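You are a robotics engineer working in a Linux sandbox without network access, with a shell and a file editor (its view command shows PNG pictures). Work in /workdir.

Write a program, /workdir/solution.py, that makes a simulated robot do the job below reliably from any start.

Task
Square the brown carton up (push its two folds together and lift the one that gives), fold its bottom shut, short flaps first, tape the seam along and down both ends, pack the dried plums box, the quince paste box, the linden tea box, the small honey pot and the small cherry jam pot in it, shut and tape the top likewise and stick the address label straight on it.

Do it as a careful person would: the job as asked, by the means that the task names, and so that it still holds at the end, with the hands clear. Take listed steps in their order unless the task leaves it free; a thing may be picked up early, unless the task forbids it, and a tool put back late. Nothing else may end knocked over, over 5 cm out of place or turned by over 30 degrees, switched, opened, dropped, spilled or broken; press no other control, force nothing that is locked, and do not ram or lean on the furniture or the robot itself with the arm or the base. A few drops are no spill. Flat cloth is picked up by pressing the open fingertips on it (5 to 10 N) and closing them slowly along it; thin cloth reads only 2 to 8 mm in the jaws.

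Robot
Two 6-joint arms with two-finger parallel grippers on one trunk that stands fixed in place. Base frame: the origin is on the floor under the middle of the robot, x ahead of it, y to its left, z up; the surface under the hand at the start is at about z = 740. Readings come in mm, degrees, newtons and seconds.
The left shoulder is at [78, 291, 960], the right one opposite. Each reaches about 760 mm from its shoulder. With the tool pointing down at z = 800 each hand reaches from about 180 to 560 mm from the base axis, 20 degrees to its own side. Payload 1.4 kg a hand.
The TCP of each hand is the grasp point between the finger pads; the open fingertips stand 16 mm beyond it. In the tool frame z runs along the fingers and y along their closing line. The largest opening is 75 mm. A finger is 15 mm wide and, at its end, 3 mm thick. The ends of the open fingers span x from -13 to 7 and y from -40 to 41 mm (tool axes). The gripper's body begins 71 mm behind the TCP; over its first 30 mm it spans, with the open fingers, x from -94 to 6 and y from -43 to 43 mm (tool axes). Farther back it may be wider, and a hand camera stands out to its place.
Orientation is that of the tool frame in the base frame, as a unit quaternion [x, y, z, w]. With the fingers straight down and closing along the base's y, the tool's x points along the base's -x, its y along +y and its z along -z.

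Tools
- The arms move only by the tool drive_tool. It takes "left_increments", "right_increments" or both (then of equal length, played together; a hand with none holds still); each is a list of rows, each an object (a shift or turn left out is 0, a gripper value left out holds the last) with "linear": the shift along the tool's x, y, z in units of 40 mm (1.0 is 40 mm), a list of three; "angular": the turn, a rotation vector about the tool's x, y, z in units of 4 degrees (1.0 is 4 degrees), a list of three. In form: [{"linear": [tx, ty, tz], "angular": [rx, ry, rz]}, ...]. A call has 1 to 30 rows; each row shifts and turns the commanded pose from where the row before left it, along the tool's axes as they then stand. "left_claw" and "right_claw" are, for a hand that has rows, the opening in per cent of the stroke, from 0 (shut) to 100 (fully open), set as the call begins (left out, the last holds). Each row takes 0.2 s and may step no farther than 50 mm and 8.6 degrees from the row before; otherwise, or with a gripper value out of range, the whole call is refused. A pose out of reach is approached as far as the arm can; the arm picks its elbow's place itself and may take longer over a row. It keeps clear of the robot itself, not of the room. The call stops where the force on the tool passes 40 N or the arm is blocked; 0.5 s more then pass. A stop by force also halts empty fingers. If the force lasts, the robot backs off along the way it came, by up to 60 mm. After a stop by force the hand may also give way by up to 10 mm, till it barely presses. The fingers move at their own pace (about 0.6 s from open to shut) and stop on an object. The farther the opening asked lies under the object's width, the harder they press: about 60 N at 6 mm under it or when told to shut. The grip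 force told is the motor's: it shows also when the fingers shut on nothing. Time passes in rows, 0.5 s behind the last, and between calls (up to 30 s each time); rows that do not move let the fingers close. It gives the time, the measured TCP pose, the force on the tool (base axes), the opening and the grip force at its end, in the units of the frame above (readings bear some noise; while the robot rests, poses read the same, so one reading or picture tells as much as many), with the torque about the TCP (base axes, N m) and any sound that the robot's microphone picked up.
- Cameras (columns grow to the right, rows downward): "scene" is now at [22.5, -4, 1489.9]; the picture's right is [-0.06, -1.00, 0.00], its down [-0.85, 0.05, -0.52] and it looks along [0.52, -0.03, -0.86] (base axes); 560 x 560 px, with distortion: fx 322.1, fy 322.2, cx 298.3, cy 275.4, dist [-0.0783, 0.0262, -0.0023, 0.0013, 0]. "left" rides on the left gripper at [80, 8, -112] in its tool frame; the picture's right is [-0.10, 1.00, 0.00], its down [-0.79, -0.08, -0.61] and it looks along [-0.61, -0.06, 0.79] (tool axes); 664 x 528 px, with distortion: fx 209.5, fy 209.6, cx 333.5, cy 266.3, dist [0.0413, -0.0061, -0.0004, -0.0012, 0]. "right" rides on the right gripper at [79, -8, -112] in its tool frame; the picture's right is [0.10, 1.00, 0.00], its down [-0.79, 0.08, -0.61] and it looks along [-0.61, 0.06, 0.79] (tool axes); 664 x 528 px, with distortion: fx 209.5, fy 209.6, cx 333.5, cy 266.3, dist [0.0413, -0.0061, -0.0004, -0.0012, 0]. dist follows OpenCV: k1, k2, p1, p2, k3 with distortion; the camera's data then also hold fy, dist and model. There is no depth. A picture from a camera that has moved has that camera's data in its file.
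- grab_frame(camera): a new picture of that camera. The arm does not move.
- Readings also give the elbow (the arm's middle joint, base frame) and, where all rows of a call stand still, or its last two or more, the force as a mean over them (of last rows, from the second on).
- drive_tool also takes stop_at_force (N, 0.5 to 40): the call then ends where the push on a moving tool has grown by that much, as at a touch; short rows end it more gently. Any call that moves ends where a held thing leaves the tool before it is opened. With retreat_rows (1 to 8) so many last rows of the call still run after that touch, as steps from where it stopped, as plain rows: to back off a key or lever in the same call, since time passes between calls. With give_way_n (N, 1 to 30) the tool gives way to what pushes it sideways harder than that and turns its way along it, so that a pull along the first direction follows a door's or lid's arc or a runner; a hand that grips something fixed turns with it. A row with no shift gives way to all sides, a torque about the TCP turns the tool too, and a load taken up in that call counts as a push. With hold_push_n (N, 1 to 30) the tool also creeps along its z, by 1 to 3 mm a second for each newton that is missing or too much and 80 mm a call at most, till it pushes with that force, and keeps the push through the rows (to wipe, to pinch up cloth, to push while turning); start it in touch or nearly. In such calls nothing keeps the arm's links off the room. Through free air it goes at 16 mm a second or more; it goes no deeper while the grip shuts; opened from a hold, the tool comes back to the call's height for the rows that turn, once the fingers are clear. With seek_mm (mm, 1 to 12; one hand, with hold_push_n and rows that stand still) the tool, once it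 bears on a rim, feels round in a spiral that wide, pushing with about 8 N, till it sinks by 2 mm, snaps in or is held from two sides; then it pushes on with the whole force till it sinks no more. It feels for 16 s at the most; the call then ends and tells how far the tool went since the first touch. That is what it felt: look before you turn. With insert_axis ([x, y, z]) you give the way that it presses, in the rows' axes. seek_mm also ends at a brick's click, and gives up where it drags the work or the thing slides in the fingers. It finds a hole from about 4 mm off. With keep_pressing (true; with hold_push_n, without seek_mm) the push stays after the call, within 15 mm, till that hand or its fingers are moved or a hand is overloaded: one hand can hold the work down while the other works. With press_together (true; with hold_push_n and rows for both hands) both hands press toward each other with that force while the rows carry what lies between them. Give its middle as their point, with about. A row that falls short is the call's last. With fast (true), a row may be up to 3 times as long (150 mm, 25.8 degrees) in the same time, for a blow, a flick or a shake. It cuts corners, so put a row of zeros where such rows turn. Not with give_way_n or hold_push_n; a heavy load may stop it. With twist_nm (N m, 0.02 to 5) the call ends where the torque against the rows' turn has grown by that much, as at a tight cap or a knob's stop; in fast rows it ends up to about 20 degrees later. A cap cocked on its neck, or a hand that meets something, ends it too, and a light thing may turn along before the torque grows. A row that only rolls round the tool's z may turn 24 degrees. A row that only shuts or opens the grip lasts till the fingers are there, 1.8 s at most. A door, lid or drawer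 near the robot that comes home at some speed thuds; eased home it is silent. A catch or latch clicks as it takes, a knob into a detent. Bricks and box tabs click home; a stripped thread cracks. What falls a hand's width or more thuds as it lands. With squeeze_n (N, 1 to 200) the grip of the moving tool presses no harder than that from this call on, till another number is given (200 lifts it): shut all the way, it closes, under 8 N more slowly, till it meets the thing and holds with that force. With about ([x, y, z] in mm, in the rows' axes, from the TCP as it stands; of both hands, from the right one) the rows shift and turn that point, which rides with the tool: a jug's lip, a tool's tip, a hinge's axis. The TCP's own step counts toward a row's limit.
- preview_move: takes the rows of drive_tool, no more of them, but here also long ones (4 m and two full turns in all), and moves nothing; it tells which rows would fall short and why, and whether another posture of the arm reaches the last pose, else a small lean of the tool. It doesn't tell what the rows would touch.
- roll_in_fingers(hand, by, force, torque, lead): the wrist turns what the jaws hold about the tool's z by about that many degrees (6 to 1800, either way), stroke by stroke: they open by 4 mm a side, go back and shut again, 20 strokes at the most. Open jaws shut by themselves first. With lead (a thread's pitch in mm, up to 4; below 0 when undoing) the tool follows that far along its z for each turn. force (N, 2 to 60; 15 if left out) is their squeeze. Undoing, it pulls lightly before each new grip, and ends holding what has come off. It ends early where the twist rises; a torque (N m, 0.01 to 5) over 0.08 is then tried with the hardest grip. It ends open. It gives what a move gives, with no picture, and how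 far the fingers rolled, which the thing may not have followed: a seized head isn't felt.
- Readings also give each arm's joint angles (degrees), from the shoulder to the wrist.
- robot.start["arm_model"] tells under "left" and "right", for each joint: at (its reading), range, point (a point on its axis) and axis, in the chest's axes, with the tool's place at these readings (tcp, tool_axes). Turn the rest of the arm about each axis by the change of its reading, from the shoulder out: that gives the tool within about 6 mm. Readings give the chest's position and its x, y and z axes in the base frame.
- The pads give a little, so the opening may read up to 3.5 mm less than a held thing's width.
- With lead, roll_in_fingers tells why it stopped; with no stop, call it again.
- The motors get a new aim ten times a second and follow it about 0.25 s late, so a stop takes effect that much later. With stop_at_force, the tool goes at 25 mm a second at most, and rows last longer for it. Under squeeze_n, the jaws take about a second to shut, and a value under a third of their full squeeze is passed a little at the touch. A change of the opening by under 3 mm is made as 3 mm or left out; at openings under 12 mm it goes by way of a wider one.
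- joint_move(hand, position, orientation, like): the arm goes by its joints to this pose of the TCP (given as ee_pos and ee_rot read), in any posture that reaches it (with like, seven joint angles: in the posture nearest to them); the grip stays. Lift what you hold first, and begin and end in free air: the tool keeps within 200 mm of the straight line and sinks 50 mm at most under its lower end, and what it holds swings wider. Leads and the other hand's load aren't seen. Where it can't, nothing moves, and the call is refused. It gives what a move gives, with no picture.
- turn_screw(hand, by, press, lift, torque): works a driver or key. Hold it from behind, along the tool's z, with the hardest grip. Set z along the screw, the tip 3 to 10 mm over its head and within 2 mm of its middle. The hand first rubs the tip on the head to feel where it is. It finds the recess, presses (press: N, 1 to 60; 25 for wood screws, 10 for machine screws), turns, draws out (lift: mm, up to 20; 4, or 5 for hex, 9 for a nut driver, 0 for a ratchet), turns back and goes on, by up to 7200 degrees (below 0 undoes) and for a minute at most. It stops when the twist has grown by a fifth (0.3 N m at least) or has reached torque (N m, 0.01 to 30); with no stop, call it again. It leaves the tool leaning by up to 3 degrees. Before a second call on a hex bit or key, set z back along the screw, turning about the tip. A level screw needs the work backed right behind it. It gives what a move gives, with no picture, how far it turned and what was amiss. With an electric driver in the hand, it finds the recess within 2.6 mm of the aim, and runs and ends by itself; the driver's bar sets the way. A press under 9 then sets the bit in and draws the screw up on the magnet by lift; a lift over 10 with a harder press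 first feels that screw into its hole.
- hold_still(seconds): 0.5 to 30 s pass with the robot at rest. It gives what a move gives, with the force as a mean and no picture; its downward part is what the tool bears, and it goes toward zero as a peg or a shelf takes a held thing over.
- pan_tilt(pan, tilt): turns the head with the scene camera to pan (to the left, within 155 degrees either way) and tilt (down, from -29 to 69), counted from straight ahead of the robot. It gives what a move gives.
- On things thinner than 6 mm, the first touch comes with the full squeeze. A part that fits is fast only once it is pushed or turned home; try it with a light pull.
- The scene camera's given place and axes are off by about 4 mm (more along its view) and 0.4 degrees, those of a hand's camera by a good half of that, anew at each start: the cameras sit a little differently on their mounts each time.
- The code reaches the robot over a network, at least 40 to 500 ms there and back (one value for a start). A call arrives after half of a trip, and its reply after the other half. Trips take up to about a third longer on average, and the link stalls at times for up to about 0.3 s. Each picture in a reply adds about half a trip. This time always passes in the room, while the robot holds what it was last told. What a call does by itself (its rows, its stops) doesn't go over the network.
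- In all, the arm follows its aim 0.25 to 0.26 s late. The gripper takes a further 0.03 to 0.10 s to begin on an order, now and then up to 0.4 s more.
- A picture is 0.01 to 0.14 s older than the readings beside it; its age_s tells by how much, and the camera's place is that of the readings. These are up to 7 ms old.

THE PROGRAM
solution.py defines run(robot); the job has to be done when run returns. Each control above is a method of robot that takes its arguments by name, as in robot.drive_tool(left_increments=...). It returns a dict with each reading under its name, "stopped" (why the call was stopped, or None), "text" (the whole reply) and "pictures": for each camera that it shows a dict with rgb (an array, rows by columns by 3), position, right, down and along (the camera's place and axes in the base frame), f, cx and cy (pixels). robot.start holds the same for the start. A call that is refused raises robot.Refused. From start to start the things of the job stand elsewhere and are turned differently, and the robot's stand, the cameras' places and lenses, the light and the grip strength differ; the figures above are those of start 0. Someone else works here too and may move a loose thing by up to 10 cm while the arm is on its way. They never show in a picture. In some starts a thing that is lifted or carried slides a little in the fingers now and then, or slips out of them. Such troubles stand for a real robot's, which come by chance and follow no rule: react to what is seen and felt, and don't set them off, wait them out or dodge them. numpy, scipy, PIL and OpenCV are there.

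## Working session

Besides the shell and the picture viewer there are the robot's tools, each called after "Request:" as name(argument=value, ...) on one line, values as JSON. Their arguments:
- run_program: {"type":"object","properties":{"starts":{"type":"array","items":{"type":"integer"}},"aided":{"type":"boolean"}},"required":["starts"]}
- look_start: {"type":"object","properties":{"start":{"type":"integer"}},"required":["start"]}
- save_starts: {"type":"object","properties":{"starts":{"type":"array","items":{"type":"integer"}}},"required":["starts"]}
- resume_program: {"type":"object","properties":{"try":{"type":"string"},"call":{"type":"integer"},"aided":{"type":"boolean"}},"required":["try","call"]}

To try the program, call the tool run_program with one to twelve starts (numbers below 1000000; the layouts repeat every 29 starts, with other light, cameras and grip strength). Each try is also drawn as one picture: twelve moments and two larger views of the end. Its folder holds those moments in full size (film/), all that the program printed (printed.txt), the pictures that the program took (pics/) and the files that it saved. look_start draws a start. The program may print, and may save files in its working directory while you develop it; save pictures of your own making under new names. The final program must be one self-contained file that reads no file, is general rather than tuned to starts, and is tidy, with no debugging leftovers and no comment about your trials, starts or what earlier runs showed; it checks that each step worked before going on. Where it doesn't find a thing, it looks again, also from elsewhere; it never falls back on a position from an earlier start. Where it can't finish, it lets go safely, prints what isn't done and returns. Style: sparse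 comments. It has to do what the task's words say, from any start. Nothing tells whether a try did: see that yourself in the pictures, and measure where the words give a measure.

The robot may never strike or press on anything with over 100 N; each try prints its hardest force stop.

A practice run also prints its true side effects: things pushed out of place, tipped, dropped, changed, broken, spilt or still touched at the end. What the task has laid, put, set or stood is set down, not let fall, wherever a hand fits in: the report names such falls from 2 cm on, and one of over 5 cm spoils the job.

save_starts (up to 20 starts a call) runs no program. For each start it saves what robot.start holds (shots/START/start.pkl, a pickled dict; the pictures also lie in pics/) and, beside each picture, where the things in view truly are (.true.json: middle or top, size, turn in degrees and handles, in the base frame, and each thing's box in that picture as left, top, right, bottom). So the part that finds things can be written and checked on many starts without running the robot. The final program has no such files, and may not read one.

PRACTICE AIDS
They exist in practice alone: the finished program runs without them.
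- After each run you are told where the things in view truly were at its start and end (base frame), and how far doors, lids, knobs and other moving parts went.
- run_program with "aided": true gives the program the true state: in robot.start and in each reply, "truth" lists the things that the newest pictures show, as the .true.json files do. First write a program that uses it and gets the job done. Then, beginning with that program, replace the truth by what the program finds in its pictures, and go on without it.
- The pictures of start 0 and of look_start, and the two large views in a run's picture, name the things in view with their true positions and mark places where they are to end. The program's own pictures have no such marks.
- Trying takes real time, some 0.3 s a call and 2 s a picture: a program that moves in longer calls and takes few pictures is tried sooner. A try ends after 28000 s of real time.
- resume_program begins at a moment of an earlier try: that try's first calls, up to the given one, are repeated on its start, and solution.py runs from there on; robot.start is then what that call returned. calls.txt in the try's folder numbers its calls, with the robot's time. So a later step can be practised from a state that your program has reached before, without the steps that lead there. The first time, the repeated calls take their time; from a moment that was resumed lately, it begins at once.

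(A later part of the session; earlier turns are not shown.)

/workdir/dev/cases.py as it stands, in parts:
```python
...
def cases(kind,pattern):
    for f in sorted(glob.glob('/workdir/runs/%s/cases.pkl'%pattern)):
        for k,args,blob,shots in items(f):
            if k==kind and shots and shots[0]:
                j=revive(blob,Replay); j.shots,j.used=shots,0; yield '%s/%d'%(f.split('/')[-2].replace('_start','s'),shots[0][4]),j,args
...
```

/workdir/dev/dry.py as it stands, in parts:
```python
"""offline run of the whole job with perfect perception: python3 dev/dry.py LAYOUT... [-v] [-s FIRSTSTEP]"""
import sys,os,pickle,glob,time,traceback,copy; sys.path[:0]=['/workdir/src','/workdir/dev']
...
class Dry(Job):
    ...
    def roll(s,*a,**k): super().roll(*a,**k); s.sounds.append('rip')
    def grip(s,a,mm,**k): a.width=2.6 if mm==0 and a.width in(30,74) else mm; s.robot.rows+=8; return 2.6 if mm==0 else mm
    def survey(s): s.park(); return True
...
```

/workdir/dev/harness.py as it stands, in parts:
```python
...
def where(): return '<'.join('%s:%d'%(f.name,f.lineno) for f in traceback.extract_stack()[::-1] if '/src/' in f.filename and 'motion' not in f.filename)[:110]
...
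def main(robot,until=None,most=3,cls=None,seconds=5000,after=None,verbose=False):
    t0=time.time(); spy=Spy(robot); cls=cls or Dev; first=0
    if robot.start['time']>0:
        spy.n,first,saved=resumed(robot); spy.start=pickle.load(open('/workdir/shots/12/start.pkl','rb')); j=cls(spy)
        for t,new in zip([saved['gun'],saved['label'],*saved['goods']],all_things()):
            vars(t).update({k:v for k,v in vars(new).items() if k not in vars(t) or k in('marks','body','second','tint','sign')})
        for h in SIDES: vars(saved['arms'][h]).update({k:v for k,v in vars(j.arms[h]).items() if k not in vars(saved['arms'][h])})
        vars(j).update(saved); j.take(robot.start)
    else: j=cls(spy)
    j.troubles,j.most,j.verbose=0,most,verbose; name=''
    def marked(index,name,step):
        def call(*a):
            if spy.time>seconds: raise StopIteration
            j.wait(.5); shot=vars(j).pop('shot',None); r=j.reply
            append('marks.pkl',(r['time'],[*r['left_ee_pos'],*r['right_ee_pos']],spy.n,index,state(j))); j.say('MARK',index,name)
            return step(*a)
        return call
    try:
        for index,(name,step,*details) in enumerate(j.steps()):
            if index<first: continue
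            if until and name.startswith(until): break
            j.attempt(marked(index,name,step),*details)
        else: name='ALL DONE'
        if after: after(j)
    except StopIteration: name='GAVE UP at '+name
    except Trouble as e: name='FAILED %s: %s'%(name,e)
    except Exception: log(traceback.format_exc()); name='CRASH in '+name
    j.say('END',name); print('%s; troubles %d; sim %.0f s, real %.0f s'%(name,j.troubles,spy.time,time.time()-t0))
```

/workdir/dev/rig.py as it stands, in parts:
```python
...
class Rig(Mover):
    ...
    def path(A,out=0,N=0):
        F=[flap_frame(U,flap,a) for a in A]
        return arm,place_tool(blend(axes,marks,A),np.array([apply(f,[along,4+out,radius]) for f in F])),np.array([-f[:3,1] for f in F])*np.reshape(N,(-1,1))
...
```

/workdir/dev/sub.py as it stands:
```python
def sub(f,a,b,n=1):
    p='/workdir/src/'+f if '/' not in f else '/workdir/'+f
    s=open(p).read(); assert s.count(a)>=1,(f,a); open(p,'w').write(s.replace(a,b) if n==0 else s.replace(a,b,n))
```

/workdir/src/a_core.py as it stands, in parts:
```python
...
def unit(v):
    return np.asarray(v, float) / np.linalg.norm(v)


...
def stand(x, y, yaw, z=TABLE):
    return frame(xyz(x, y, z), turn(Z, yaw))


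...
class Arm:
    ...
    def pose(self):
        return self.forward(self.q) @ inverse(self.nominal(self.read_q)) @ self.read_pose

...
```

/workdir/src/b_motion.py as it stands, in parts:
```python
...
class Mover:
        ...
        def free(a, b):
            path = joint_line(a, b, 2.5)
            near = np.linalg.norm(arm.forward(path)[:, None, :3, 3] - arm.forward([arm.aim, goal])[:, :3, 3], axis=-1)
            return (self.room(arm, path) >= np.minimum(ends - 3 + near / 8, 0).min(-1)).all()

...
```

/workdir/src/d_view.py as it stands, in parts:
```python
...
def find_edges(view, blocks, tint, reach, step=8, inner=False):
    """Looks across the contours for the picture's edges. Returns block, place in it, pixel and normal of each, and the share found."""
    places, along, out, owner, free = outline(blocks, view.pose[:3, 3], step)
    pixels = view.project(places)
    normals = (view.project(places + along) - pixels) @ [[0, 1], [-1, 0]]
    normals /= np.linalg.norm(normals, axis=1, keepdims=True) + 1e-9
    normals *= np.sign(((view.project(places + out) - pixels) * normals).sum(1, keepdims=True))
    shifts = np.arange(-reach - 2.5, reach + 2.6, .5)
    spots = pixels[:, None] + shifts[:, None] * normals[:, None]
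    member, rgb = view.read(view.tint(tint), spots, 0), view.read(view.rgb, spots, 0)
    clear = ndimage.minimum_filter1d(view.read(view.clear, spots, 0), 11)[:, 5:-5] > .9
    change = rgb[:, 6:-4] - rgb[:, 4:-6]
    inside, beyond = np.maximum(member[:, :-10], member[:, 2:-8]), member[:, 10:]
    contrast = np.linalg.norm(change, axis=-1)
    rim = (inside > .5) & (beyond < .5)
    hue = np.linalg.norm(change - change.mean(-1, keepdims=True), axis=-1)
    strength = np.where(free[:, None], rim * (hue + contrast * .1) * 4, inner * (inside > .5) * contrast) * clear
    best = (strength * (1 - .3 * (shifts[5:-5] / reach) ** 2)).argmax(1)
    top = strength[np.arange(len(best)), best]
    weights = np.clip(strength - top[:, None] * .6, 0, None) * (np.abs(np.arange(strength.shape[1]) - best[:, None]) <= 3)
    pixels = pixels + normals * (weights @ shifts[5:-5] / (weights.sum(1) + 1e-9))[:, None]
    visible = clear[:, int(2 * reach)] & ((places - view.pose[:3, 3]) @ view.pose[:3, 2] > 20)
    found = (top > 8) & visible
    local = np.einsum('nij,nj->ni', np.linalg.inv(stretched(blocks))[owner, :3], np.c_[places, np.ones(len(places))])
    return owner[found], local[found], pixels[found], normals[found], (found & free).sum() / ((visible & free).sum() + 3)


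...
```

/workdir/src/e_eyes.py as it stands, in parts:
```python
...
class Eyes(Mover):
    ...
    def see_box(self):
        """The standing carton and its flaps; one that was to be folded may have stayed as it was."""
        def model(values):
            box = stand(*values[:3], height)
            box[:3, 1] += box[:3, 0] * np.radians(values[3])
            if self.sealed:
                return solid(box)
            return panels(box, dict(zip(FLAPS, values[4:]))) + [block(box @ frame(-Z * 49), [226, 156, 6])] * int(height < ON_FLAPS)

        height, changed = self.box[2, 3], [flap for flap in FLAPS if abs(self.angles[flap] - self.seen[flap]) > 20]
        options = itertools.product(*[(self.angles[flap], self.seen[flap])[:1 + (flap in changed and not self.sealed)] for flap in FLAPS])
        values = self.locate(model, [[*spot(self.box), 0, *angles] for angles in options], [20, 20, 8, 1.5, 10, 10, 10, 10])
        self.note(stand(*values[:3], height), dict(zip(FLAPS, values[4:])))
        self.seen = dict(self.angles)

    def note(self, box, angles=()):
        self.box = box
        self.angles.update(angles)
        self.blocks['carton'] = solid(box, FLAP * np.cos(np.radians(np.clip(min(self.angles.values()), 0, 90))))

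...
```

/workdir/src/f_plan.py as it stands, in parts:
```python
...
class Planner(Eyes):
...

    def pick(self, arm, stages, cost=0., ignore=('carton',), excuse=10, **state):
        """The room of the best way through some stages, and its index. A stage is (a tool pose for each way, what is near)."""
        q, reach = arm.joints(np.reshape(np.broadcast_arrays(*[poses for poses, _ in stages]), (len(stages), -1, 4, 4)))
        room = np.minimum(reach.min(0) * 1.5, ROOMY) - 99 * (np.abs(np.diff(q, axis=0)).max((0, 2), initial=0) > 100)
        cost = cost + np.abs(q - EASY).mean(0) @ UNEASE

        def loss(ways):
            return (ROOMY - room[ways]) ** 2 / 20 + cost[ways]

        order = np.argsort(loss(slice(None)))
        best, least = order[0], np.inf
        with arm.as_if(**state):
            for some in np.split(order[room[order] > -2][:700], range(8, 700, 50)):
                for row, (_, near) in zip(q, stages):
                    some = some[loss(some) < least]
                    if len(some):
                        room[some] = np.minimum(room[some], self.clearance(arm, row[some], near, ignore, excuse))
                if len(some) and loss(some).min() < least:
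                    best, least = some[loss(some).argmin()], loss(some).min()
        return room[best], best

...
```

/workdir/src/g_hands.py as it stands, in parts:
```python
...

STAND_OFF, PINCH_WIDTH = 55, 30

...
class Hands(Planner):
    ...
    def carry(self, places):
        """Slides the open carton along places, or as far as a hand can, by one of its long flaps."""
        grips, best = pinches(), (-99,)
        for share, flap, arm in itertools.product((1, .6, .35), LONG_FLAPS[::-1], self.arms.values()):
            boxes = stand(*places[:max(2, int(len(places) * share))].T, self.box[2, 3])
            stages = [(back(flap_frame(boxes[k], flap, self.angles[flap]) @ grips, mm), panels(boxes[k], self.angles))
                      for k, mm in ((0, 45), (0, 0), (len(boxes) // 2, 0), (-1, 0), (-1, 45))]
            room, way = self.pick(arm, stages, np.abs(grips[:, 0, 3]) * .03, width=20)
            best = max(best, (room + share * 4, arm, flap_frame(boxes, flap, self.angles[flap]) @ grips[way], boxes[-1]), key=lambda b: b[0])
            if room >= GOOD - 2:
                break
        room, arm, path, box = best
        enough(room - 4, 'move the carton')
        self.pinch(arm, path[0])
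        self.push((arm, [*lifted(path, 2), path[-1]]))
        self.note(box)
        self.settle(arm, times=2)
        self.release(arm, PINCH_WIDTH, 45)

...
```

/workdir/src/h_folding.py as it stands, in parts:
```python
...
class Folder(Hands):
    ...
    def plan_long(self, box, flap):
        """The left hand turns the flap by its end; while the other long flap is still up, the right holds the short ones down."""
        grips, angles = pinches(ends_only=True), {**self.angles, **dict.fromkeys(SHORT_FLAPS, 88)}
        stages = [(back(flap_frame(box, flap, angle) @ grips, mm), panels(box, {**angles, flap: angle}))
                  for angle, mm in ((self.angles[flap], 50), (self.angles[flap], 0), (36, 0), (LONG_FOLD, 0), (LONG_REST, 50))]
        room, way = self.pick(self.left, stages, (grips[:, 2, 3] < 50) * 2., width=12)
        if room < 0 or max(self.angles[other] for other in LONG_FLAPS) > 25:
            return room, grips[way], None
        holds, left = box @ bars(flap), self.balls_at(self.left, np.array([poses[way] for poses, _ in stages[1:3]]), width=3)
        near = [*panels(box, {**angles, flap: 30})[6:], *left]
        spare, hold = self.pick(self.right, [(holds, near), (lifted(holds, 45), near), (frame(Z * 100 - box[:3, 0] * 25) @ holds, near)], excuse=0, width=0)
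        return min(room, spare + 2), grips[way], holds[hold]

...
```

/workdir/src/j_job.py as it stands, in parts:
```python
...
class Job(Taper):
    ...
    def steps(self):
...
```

View /workdir/dev/m.png

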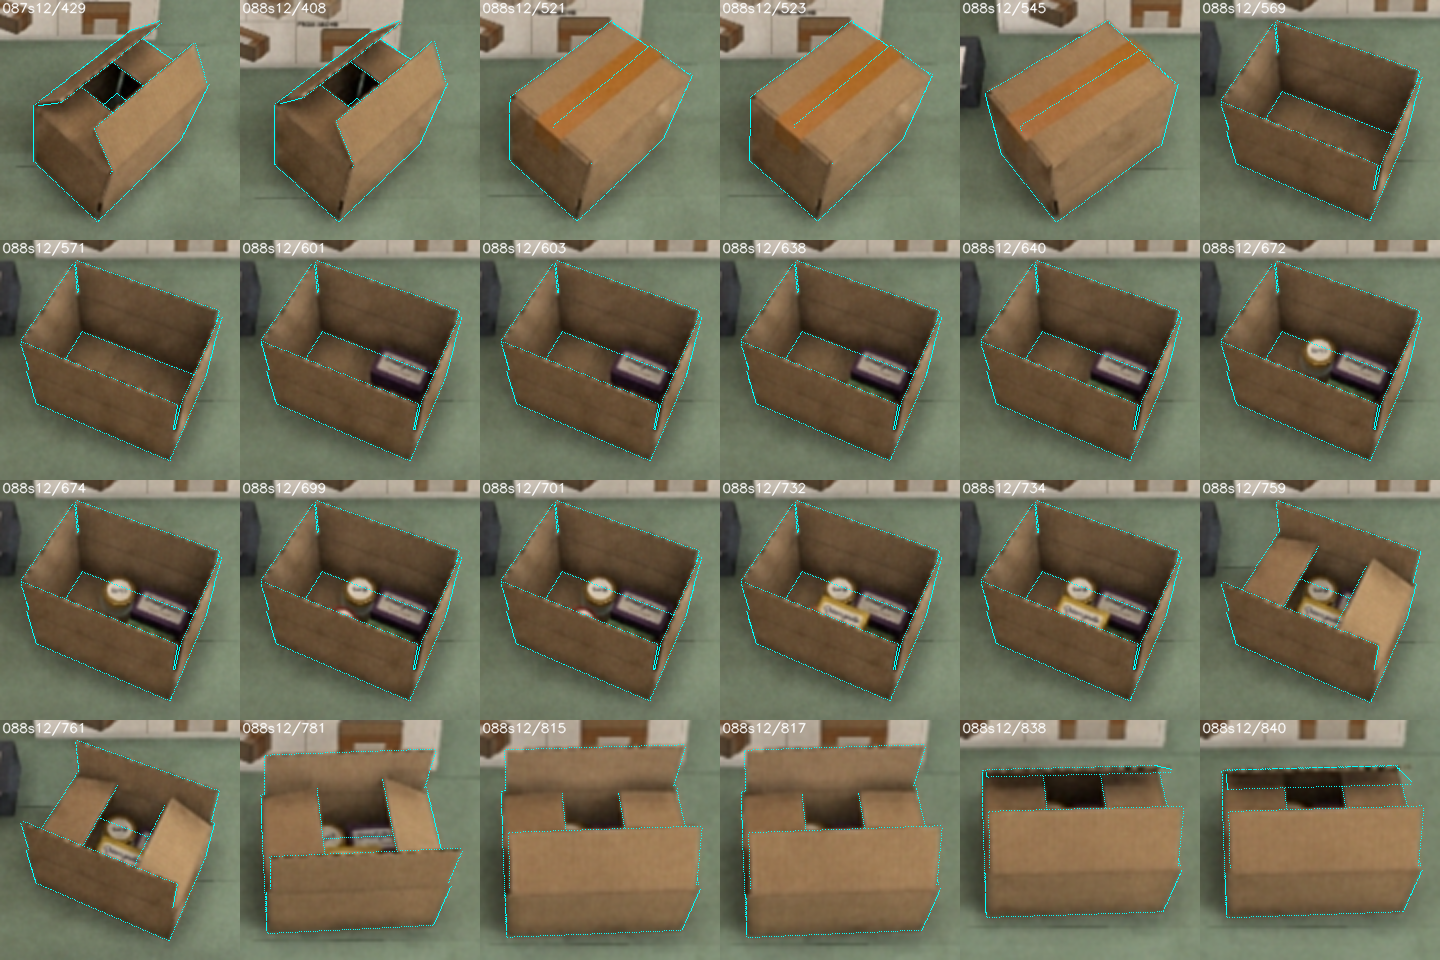

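```bash
cd /workdir && export OMP_NUM_THREADS=1 OPENBLAS_NUM_THREADS=1; python3 - <<'E'
import sys; sys.path[:0]=['dev']
from sub import sub
sub('d_view.py',"""    strength = np.where(free[:, None], rim * (hue + contrast * .1) * 4, inner * (inside > .5) * contrast) * clear
""","""    facing = np.array([abs(pose[:3, half.argmin()] @ unit(pose[:3, 3] - view.pose[:3, 3])) > .3 for pose, half in blocks])
    strength = np.where(free[:, None], rim * (hue + contrast * .1) * 4, inner * facing[owner, None] * (inside > .5) * contrast) * clear
""")
sub('f_plan.py',"""    def pick(self, arm, stages, cost=0., ignore=('carton',), excuse=10, **state):
        \"\"\"The room of the best way through some stages, and its index. A stage is (a tool pose for each way, what is near).\"\"\"
""","""    def pick(self, arm, stages, cost=0., ignore=('carton',), excuse=10, width=0, **state):
        \"\"\"The room of the best way through some stages, and its index. A stage is (a tool pose for each way, what is near).\"\"\"
""")
sub('f_plan.py',"""                for row, (_, near) in zip(q, stages):
""","""                for row, (_, near), arm.width in zip(q, stages, np.broadcast_to(width, len(stages))):
""")
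sub('g_hands.py',"STAND_OFF, PINCH_WIDTH = 55, 30","STAND_OFF, PINCH_WIDTH = 55, 46")
sub('g_hands.py',"np.abs(grips[:, 0, 3]) * .03, width=20)","np.abs(grips[:, 0, 3]) * .03, width=[36, 36, 3, 36, 36])")
sub('h_folding.py',"(grips[:, 2, 3] < 50) * 2., width=12)","(grips[:, 2, 3] < 50) * 2., width=[36, 30, 3, 3, 30])")
sub('dev/dry.py',"a.width in(30,74)","a.width in(PINCH_WIDTH,74)")
E
python3 dev/cases.py '08[5-8]*' | cut -c1-130 | tail -9; python3 dev/dry.py 12 -v | cut -c1-200
```

```text
088s12/732 [423.   -2.8  65.3] [1, -1, 0, 0] -> [1, 0, -1, 0] err [ 1.4 -1.2 -0.3] 0.1s
088s12/734 [423.   -2.6  65.1] [1, 0, -1, 0] -> [1, 0, 0, 0] err [ 1.4 -1.2 -0.1] 0.1s
088s12/759 [423.3  -2.4  65.1] [78, 78, 0, 0] -> [73, 78, 0, 0] err [ 1.2 -1.3 -0.1] 0.3s
088s12/761 [423.4  -2.3  65. ] [73, 78, 0, 0] -> [73, 78, 0, 0] err [ 1.2 -1.4 -0. ] 0.1s
088s12/781 [498.4 -99.9  92.9] [73, 78, 0, 0] -> [72, 60, 0, 0] err [ 0.1 -1.8 -0.9] 0.1s
088s12/815 [ 496.8 -101.5   92.3] [86, 86, 40, 0] -> [86, 86, 33, 0] err [ 0.4 -1.3 -0.3] 0.2s
088s12/817 [ 496.8 -101.6   92.6] [86, 86, 33, 0] -> [87, 86, 33, 0] err [ 0.2 -1.2 -0.6] 0.1s
088s12/838 [ 499.4 -104.5   91.9] [86, 86, 33, 40] -> [87, 86, 33, 41] err [ 0.  -0.8  0.1] 0.2s
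088s12/840 [ 499.3 -104.6   92. ] [86, 86, 33, 44] -> [87, 87, 34, 49] err [-0.1 -0.7 -0. ] 0.1s
12: ok sim 1382s cpu 54s calls 428
  find the things                             8s cpu    0s  
  find a place for the tape gun               0s cpu    1s  
  move the dried plums box out of the way    30s cpu    1s  put [440. 350.  60.]
  move the quince paste box out of the way    0s cpu    0s  
  move the honey pot out of the way          31s cpu    1s  put [ 395. -590.  -90.]
  move the linden tea box out of the way      0s cpu    0s  
  move the cherry jam pot out of the way     30s cpu    1s  put [ 320. -620.    0.]
  move the tape gun out of the way           29s cpu    0s  put [ 350. -505.   20.]
  square the carton up                       91s cpu    1s  drag [405. -40.  12.]
  stand the carton up                        37s cpu    4s  
  fold the short flaps of the bottom         45s cpu    3s  r=15
  fold a long flap of the bottom             61s cpu    1s  r=10
  fold the other long flap of the bottom     66s cpu    1s  carry [ 490. -135.  132.]; r=13
  tape the bottom                           158s cpu    8s  r=10; ! roll arms 27; ! roll arms 26; put [ 350. -505.   20.]
  turn the carton over                       89s cpu    3s  drag [455.   0. 124.]; r=11
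  pack the dried plums box                   43s cpu    1s  r=13
  pack the linden tea box                    43s cpu    1s  r=13
  pack the honey pot                         37s cpu    1s  r=12
  pack the cherry jam pot                    38s cpu    1s  r=12
  pack the quince paste box                  42s cpu    1s  r=11
  fold the short flaps of the top            54s cpu    3s  r=15
  fold a long flap of the top                89s cpu    2s  carry [ 485. -130.   86.]; r=10
  fold the other long flap of the top        39s cpu    1s  r=12
  tape the top                              190s cpu    8s  carry [ 490. -135.  132.]; r=13; put [ 350. -505.   20.]
  stick the label on                        102s cpu   10s  drag [420. -20. 100.]; r=15; ! stick_label arms 17
  put the tape gun back                      31s cpu    0s  put [ 401. -358.    2.]
```

```bash
cd /workdir && python3 - <<'E'
import sys; sys.path[:0]=['dev']
from sub import sub
sub('e_eyes.py',"""        self.note(stand(*values[:3], height), dict(zip(FLAPS, values[4:])))
""","""        self.note(stand(*values[:3], height), {flap: angle for flap, angle in zip(FLAPS, values[4:]) if abs(angle - self.angles[flap]) > 4})
""")
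E
cat > solution.py <<'E'
import sys; sys.path[:0]=['/workdir/src','/workdir/dev']
from harness import *
def run(robot): main(robot, most=0)
E
```

```text
(no output)
```

Request:
resume_program(try="088_start12", call=833, aided=true)

```text
start 12: the program crashed; ended at 1627 s after 0 calls; force stops 0; side effects: none; picture: runs/089_start12/film.png
truly, at the start (base frame, mm): brown carton middle [440.0, 25.0, 742.0], turned -90.0 degrees; dried plums box middle [327.0, 244.0, 758.0], turned 77.0 degrees; brown carton inside top [395.0, 25.0, 818.0], turned -90.0 degrees; quince paste box middle [357.0, 420.0, 754.0], turned -6.0 degrees; linden tea box middle [530.0, 435.0, 760.0], turned -176.0 degrees; small honey pot middle [483.0, -488.0, 761.0], turned 83.0 degrees; small cherry jam pot middle [563.0, -473.0, 761.0], turned 130.0 degrees; address label middle [550.0, 240.0, 815.0], turned -90.0 degrees; red tape gun middle [456.0, -341.0, 769.0], turned 2.0 degrees; brown carton left bottom flap middle [355.0, 60.0, 748.0], turned to 0.0 degrees (shut 90.0, open 0.0); brown carton front bottom flap middle [351.0, 25.0, 742.0], turned to 0.0 degrees (shut 90.0, open 0.0); brown carton left wall middle [440.0, 60.0, 748.0], turned to 2.0 degrees (shut 90.0, open 0.0); brown carton right bottom flap middle [355.0, -160.0, 744.0], turned to -0.0 degrees (shut 90.0, open 0.0); brown carton left top flap middle [525.0, 60.0, 748.0], turned to 0.0 degrees (shut 90.0, open 0.0); brown carton back bottom flap middle [351.0, -125.0, 751.0], turned to 0.0 degrees (shut 90.0, open 0.0); label feeder middle [576.0, 240.0, 777.0], turned -90.0 degrees
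truly, at the end (base frame, mm): brown carton middle [575.0, -102.0, 792.0], turned -88.0 degrees; dried plums box middle [541.0, -152.0, 765.0], turned -89.0 degrees; quince paste box middle [481.0, -110.0, 802.0], turned -88.0 degrees; linden tea box middle [475.0, -154.0, 767.0], turned 91.0 degrees; brown carton left top flap middle [496.0, -30.0, 842.0], turned to 86.3 degrees (shut 90.0, open 0.0); brown carton left wall middle [495.0, 8.0, 792.0], turned to 89.6 degrees (shut 90.0, open 0.0); brown carton front top flap middle [550.0, -102.0, 872.0], turned to 39.8 degrees (shut 90.0, open 0.0); brown carton back top flap middle [444.0, -106.0, 874.0], turned to 37.0 degrees (shut 90.0, open 0.0); brown carton back wall middle [421.0, -107.0, 792.0], turned to 90.4 degrees (shut 90.0, open 0.0); brown carton right top flap middle [500.0, -178.0, 842.0], turned to 86.0 degrees (shut 90.0, open 0.0); label feeder middle [576.0, 240.0, 777.0], turned -90.0 degrees; leaflet middle [799.0, -50.0, 873.0], turned -90.0 degrees; red tape gun middle [417.0, -486.0, 769.0], turned 25.0 degrees
truly, parts that move: brown carton left bottom flap turns from 90 (shut) to 0 (open) degrees: 0 at the start, 0 to 90 on the way, 89.7 at the end; brown carton front bottom flap turns from 90 (shut) to 0 (open) degrees: 0 at the start, 0 to 90.2 on the way, 90 at the end; brown carton left wall turns from 90 (shut) to 0 (open) degrees: 2 at the start, 2 to 89.7 on the way, 89.6 at the end; brown carton right bottom flap turns from 90 (shut) to 0 (open) degrees: -0 at the start, -0 to 90 on the way, 89.7 at the end; brown carton left top flap turns from 90 (shut) to 0 (open) degrees: 0 at the start, 0 to 135.4 on the way, 86.3 at the end; brown carton back bottom flap turns from 90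 (shut) to 0 (open) degrees: 0 at the start, 0 to 90.3 on the way, 90 at the end; brown carton front top flap turns from 90 (shut) to 0 (open) degrees: 0.5 at the start, -1.2 to 78.2 on the way, 39.8 at the end; brown carton right top flap turns from 90 (shut) to 0 (open) degrees: -0 at the start, -0 to 109 on the way, 86 at the end
Traceback (most recent call last):
  File "solution.py", line 3, in run
    def run(robot): main(robot, most=0)
                    ~~~~^^^^^^^^^^^^^^^
  File "/workdir/dev/harness.py", line 111, in main
    spy.n,first,saved=resumed(robot); spy.start=pickle.load(open('/workdir/shots/12/start.pkl','rb')); j=cls(spy)
                      ~~~~~~~^^^^^^^
  File "/workdir/dev/harness.py", line 107, in resumed
    raise RuntimeError('no mark')
RuntimeError: no mark
```

Request:
resume_program(try="088_start12", call=839, aided=true)

```text
start 12: the program ran to its end; ended at 1638 s after 0 calls; force stops 0; side effects: none; picture: runs/090_start12/film.png
truly, at the start (base frame, mm): brown carton middle [440.0, 25.0, 742.0], turned -90.0 degrees; dried plums box middle [327.0, 244.0, 758.0], turned 77.0 degrees; brown carton inside top [395.0, 25.0, 818.0], turned -90.0 degrees; quince paste box middle [357.0, 420.0, 754.0], turned -6.0 degrees; linden tea box middle [530.0, 435.0, 760.0], turned -176.0 degrees; small honey pot middle [483.0, -488.0, 761.0], turned 83.0 degrees; small cherry jam pot middle [563.0, -473.0, 761.0], turned 130.0 degrees; address label middle [550.0, 240.0, 815.0], turned -90.0 degrees; red tape gun middle [456.0, -341.0, 769.0], turned 2.0 degrees; brown carton left bottom flap middle [355.0, 60.0, 748.0], turned to 0.0 degrees (shut 90.0, open 0.0); brown carton front bottom flap middle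 [351.0, 25.0, 742.0], turned to 0.0 degrees (shut 90.0, open 0.0); brown carton left wall middle [440.0, 60.0, 748.0], turned to 2.0 degrees (shut 90.0, open 0.0); brown carton right bottom flap middle [355.0, -160.0, 744.0], turned to -0.0 degrees (shut 90.0, open 0.0); brown carton left top flap middle [525.0, 60.0, 748.0], turned to 0.0 degrees (shut 90.0, open 0.0); brown carton back bottom flap middle [351.0, -125.0, 751.0], turned to 0.0 degrees (shut 90.0, open 0.0); label feeder middle [576.0, 240.0, 777.0], turned -90.0 degrees
truly, at the end (base frame, mm): brown carton middle [575.0, -102.0, 792.0], turned -88.0 degrees; dried plums box middle [541.0, -152.0, 765.0], turned -89.0 degrees; address label middle [550.0, 240.0, 815.0], turned -90.0 degrees; red tape gun middle [417.0, -486.0, 769.0], turned 25.0 degrees
truly, parts that move: brown carton left bottom flap turns from 90 (shut) to 0 (open) degrees: 0 at the start, 0 to 89.7 on the way, 89.7 at the end; brown carton front bottom flap turns from 90 (shut) to 0 (open) degrees: 0 at the start, 0 to 0 on the way, 0 at the end; brown carton left wall turns from 90 (shut) to 0 (open) degrees: 2 at the start, 2 to 89.6 on the way, 89.6 at the end; brown carton right bottom flap turns from 90 (shut) to 0 (open) degrees: -0 at the start, -0 to -0 on the way, -0 at the end; brown carton left top flap turns from 90 (shut) to 0 (open) degrees: 0 at the start, 0 to 86.3 on the way, 86.3 at the end; brown carton back bottom flap turns from 90 (shut) to 0 (open) degrees: 0 at the start, 0 to 0 on the way, 0 at the end; brown carton front top flap turns from 90 (shut) to 0 (open) degrees: 39.8 at the start, 39.8 to 39.8 on the way, 39.8 at the end; brown carton back top flap turns from 90 (shut) to 0 (open) degrees: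 37 at the start, 37 to 37 on the way, 37 at the end
CRASH in find a place for the tape gun; troubles 0; sim 1638 s, real 0 s
```

```bash
cd /workdir && tail -5 runs/090_start12/log.txt | cut -c1-200; python3 - <<'E'
import sys; sys.path[:0]=['dev']
from sub import sub
sub('dev/harness.py',"""    try:
        for index,(name,step,*details) in enumerate(j.steps()):
            if index<first: continue
""","""    gone=[t for t in j.goods if t.pose is None and first]
    for t in gone: t.pose=np.eye(4)
    try:
        for index,(name,step,*details) in enumerate(j.steps()):
            if index<first: continue
            while gone: gone.pop().pose=None
""")
E
```

```text
    for thing in sorted(self.goods, key=lambda thing: thing.pose[0, 3]):
                                                      ~~~~~~~~~~^^^^^^
TypeError: 'NoneType' object is not subscriptable

  839  1638 END CRASH in find a place for the tape gun
```

Request:
resume_program(try="088_start12", call=839, aided=true)

```text
start 12: the program ran to its end; ended at 2008 s after 195 calls; force stops 0; side effects: sk address is still touched; picture: runs/091_start12/film.png
truly, at the start (base frame, mm): brown carton middle [440.0, 25.0, 742.0], turned -90.0 degrees; dried plums box middle [327.0, 244.0, 758.0], turned 77.0 degrees; brown carton inside top [395.0, 25.0, 818.0], turned -90.0 degrees; quince paste box middle [357.0, 420.0, 754.0], turned -6.0 degrees; linden tea box middle [530.0, 435.0, 760.0], turned -176.0 degrees; small honey pot middle [483.0, -488.0, 761.0], turned 83.0 degrees; small cherry jam pot middle [563.0, -473.0, 761.0], turned 130.0 degrees; address label middle [550.0, 240.0, 815.0], turned -90.0 degrees; red tape gun middle [456.0, -341.0, 769.0], turned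 2.0 degrees; brown carton left bottom flap middle [355.0, 60.0, 748.0], turned to 0.0 degrees (shut 90.0, open 0.0); brown carton front bottom flap middle [351.0, 25.0, 742.0], turned to 0.0 degrees (shut 90.0, open 0.0); brown carton left wall middle [440.0, 60.0, 748.0], turned to 2.0 degrees (shut 90.0, open 0.0); brown carton right bottom flap middle [355.0, -160.0, 744.0], turned to -0.0 degrees (shut 90.0, open 0.0); brown carton left top flap middle [525.0, 60.0, 748.0], turned to 0.0 degrees (shut 90.0, open 0.0); brown carton back bottom flap middle [351.0, -125.0, 751.0], turned to 0.0 degrees (shut 90.0, open 0.0); label feeder middle [576.0, 240.0, 777.0], turned -90.0 degrees
truly, at the end (base frame, mm): brown carton middle [501.0, -13.0, 792.0], turned -78.0 degrees; address label middle [425.0, -24.0, 846.0], turned -77.0 degrees; brown carton front top flap middle [464.0, -21.0, 843.0], turned to 90.3 degrees (shut 90.0, open 0.0); brown carton back top flap middle [389.0, -38.0, 843.0], turned to 90.2 degrees (shut 90.0, open 0.0); brown carton left top flap middle [411.0, 42.0, 839.0], turned to 89.9 degrees (shut 90.0, open 0.0); brown carton right top flap middle [442.0, -102.0, 839.0], turned to 89.9 degrees (shut 90.0, open 0.0); brown carton back wall middle [351.0, -47.0, 792.0], turned to 90.4 degrees (shut 90.0, open 0.0); brown carton left wall middle [402.0, 80.0, 792.0], turned to 89.6 degrees (shut 90.0, open 0.0); brown carton back bottom flap middle [389.0, -38.0, 742.0], turned to 90.0 degrees (shut 90.0, open 0.0); label feeder middle [576.0, 240.0, 777.0], turned -90.0 degrees; leaflet middle [799.0, -50.0, 873.0], turned -90.0 degrees
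truly, parts that move: brown carton left bottom flap turns from 90 (shut) to 0 (open) degrees: 0 at the start, 0 to 0 on the way, 0 at the end; brown carton front bottom flap turns from 90 (shut) to 0 (open) degrees: 0 at the start, 0 to 0 on the way, 0 at the end; brown carton left wall turns from 90 (shut) to 0 (open) degrees: 2 at the start, 2 to 89.6 on the way, 89.6 at the end; brown carton right bottom flap turns from 90 (shut) to 0 (open) degrees: -0 at the start, -0 to -0 on the way, -0 at the end; brown carton left top flap turns from 90 (shut) to 0 (open) degrees: 0 at the start, 0 to 90 on the way, 89.9 at the end; brown carton back bottom flap turns from 90 (shut) to 0 (open) degrees: 0 at the start, 0 to 90 on the way, 90 at the end; brown carton front top flap turns from 90 (shut) to 0 (open) degrees: 39.8 at the start, 39.6 to 90.3 on the way, 90.3 at the end; brown carton back top flap turns from 90 (shut) to 0 (open) degrees: 37 at the start, 36.9 to 90.3 on the way, 90.2 at the end
GAVE UP at stick the label on; troubles 1; sim 2006 s, real 607 s
```

```bash
cd /workdir && cat runs/091_start12/log.txt | cut -c1-220
```

```text
resumed /workdir/runs/088_start12/marks.pkl 839
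  840  1640 MARK 23 tape the top
  841  1640   box [ 499.3 -104.7   92. ] [86, 86, 33, 51] expected [ 499.3 -104.4   91.8] [86, 86, 33, 44]
  841  1640    truth  
  841  1640   carry [ 499.3 -104.7   92. ] [ 490. -135.  132.]
  853  1664   grip left 2.6
  862  1682   box [ 483.6 -143.9  130.8] [86, 86, 33, 41] expected [ 490. -135.  132.] [86, 86, 33, 51]
  862  1682    truth  
  862  1682   ready room 13
  862  1682   see tape gun [ 367.4 -528.1   25.2] err [2.8 0.  0.2]
  867  1693   confirm tape gun moved [-0.9  2.3 -0.5] err [ 1.9  2.4 -0.3]
  874  1705   grip right 22.0
  878  1710   gun in hand [ 1.6 -0.1 -0.9 -0.1 -4.   0.5] roller [-0.6  1.9 13.4]
  894  1743   gun in hand [ 1.6 -0.3 -0.9 -0.2 -4.1  0.6] roller [-0.6  1.9 13.7]
  903  1755      (-127,1,2) (-125,-0,6) (-123,-0,6)R (-123,-1,6)
  903  1755   felt [-0.6  0.   0. ]
  907  1761      (-123,1,12) (-123,1,22)R (-123,1,29) (-123,1,41)R
  908  1763      (-128,2,44)
  911  1767      (-131,-3,62) (-119,-1,71) (-102,1,66)
  916  1772      (-103,0,66) (-103,-0,64) (-103,-1,64) (-103,-0,64) (-103,0,63)
  921  1781      (-87,5,63)R (-66,2,63)R (-42,1,63)R (-22,2,63)R (-8,1,62)R
  931  1802      (18,4,62)R (31,1,63) (45,1,63)R (63,1,63)R (83,2,64)R (99,4,64)R
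  932  1803      (103,0,66)
  932  1803   felt [-0.   0.   2.6]
  942  1822      (105,-1,71)
  945  1827      (124,-3,72) (130,1,54) (129,-1,39)
  950  1832      (130,-2,39) (126,-1,41) (122,2,40) (121,2,40) (121,3,40)
  955  1839      (121,3,40)R (121,3,31) (120,2,23) (120,2,15) (120,3,8)R
  957  1841      (121,3,8) (123,3,6)
  959  1844      (139,2,9) (154,2,7)
  961  1848       l lay_tape:153<tape_up:168<attempt:192 [484. -49. 876.] err [ -1.   2. -16.   1.   1.   0.] lag 17
  963  1856   tape (np.float64(5.0), np.float64(-62.0)) True 14 False
  963  1856   put tape gun [ 367.4 -528.1   25.2]
   TEXT 965 heard: snap
  973  1886 MARK 23 tape the top
  976  1891   box [ 484.  -143.8  130.7] [90, 90, 90, 90] expected [ 483.6 -143.9  130.8] [90, 90, 90, 90]
  976  1891    truth  
  977  1893 MARK 24 stick the label on
  978  1893   box [ 483.6 -143.9  130.9] [90, 90, 90, 90] expected [ 484.  -143.8  130.7] [90, 90, 90, 90]
  978  1893    truth  
  978  1893   see address label [549.2 239.7   0.4] err [-0.8 -0.3  0.4]
  994  1928   drag [ 483.6 -143.9  130.9] [420. -20. 100.]
  999  1938   box [426.5 -29.5 102.7] [90, 90, 90, 90] expected [420. -20. 100.] [90, 90, 90, 90]
  999  1938    truth  
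  999  1938   ready room 16
 1006  1952   confirm address label moved [ 5.1 -1.3 -0.4] err [ 4.3 -1.7  0. ]
 1012  1962   grip left 0.3
   TEXT 1031 left hand out of reach, approached as far as the arm can: row 3 (row 3: the arm would meet the other arm; short by 6.0 mm and 0.0 degrees)
 1031  2006 TROUBLE Trouble('an arm fell short of its path') drive:67<push:91<slide:94<stick_label:164<attempt:192
 1034  2006    truth snap [425.9 -29.8 102.4] z 792.1 skew -0 [89.9, 89.9, 90.2, 90.3]
 1034  2006 END GAVE UP at stick the label on
```

View /workdir/runs/091_start12/film.png

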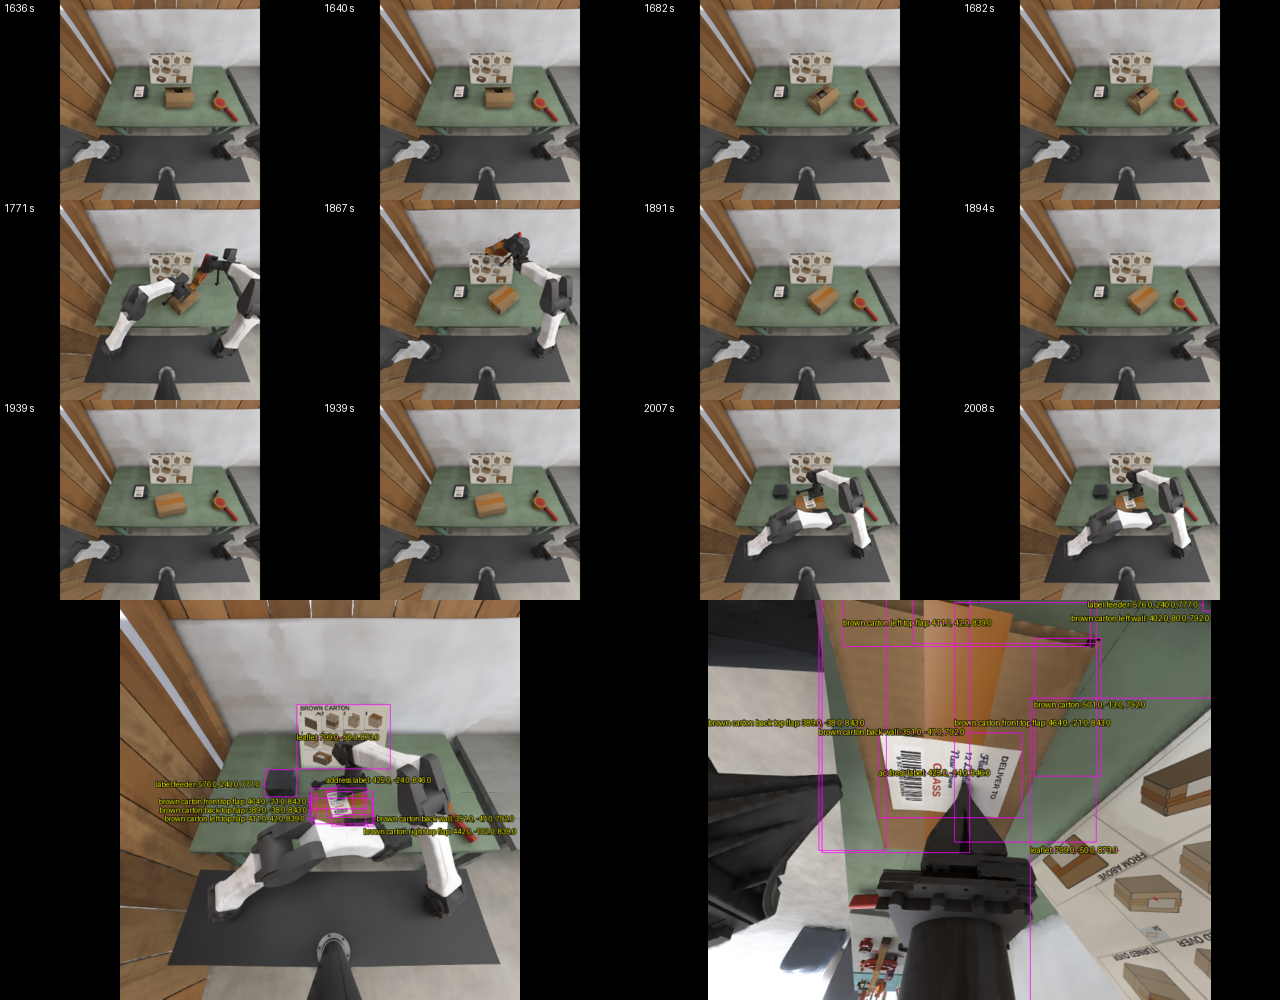

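```bash
cd /workdir && python3 - <<'E'
from PIL import Image
import numpy as np,glob
f=sorted(glob.glob('runs/091_start12/pics/*right.png'))[-1]; print(f)
a=Image.open(f).convert('RGB').crop((400,240,664,528)).resize((792,864),Image.BICUBIC).rotate(180)
b=Image.open(sorted(glob.glob('runs/091_start12/pics/*scene.png'))[-2]).convert('RGB').crop((240,125,390,245)).resize((900,720),Image.BICUBIC)
W=Image.new('RGB',(1692,864)); W.paste(a,(0,0)); W.paste(b,(792,0)); W.save('dev/m.png')
E
```

```text
runs/091_start12/pics/971_right.png
```

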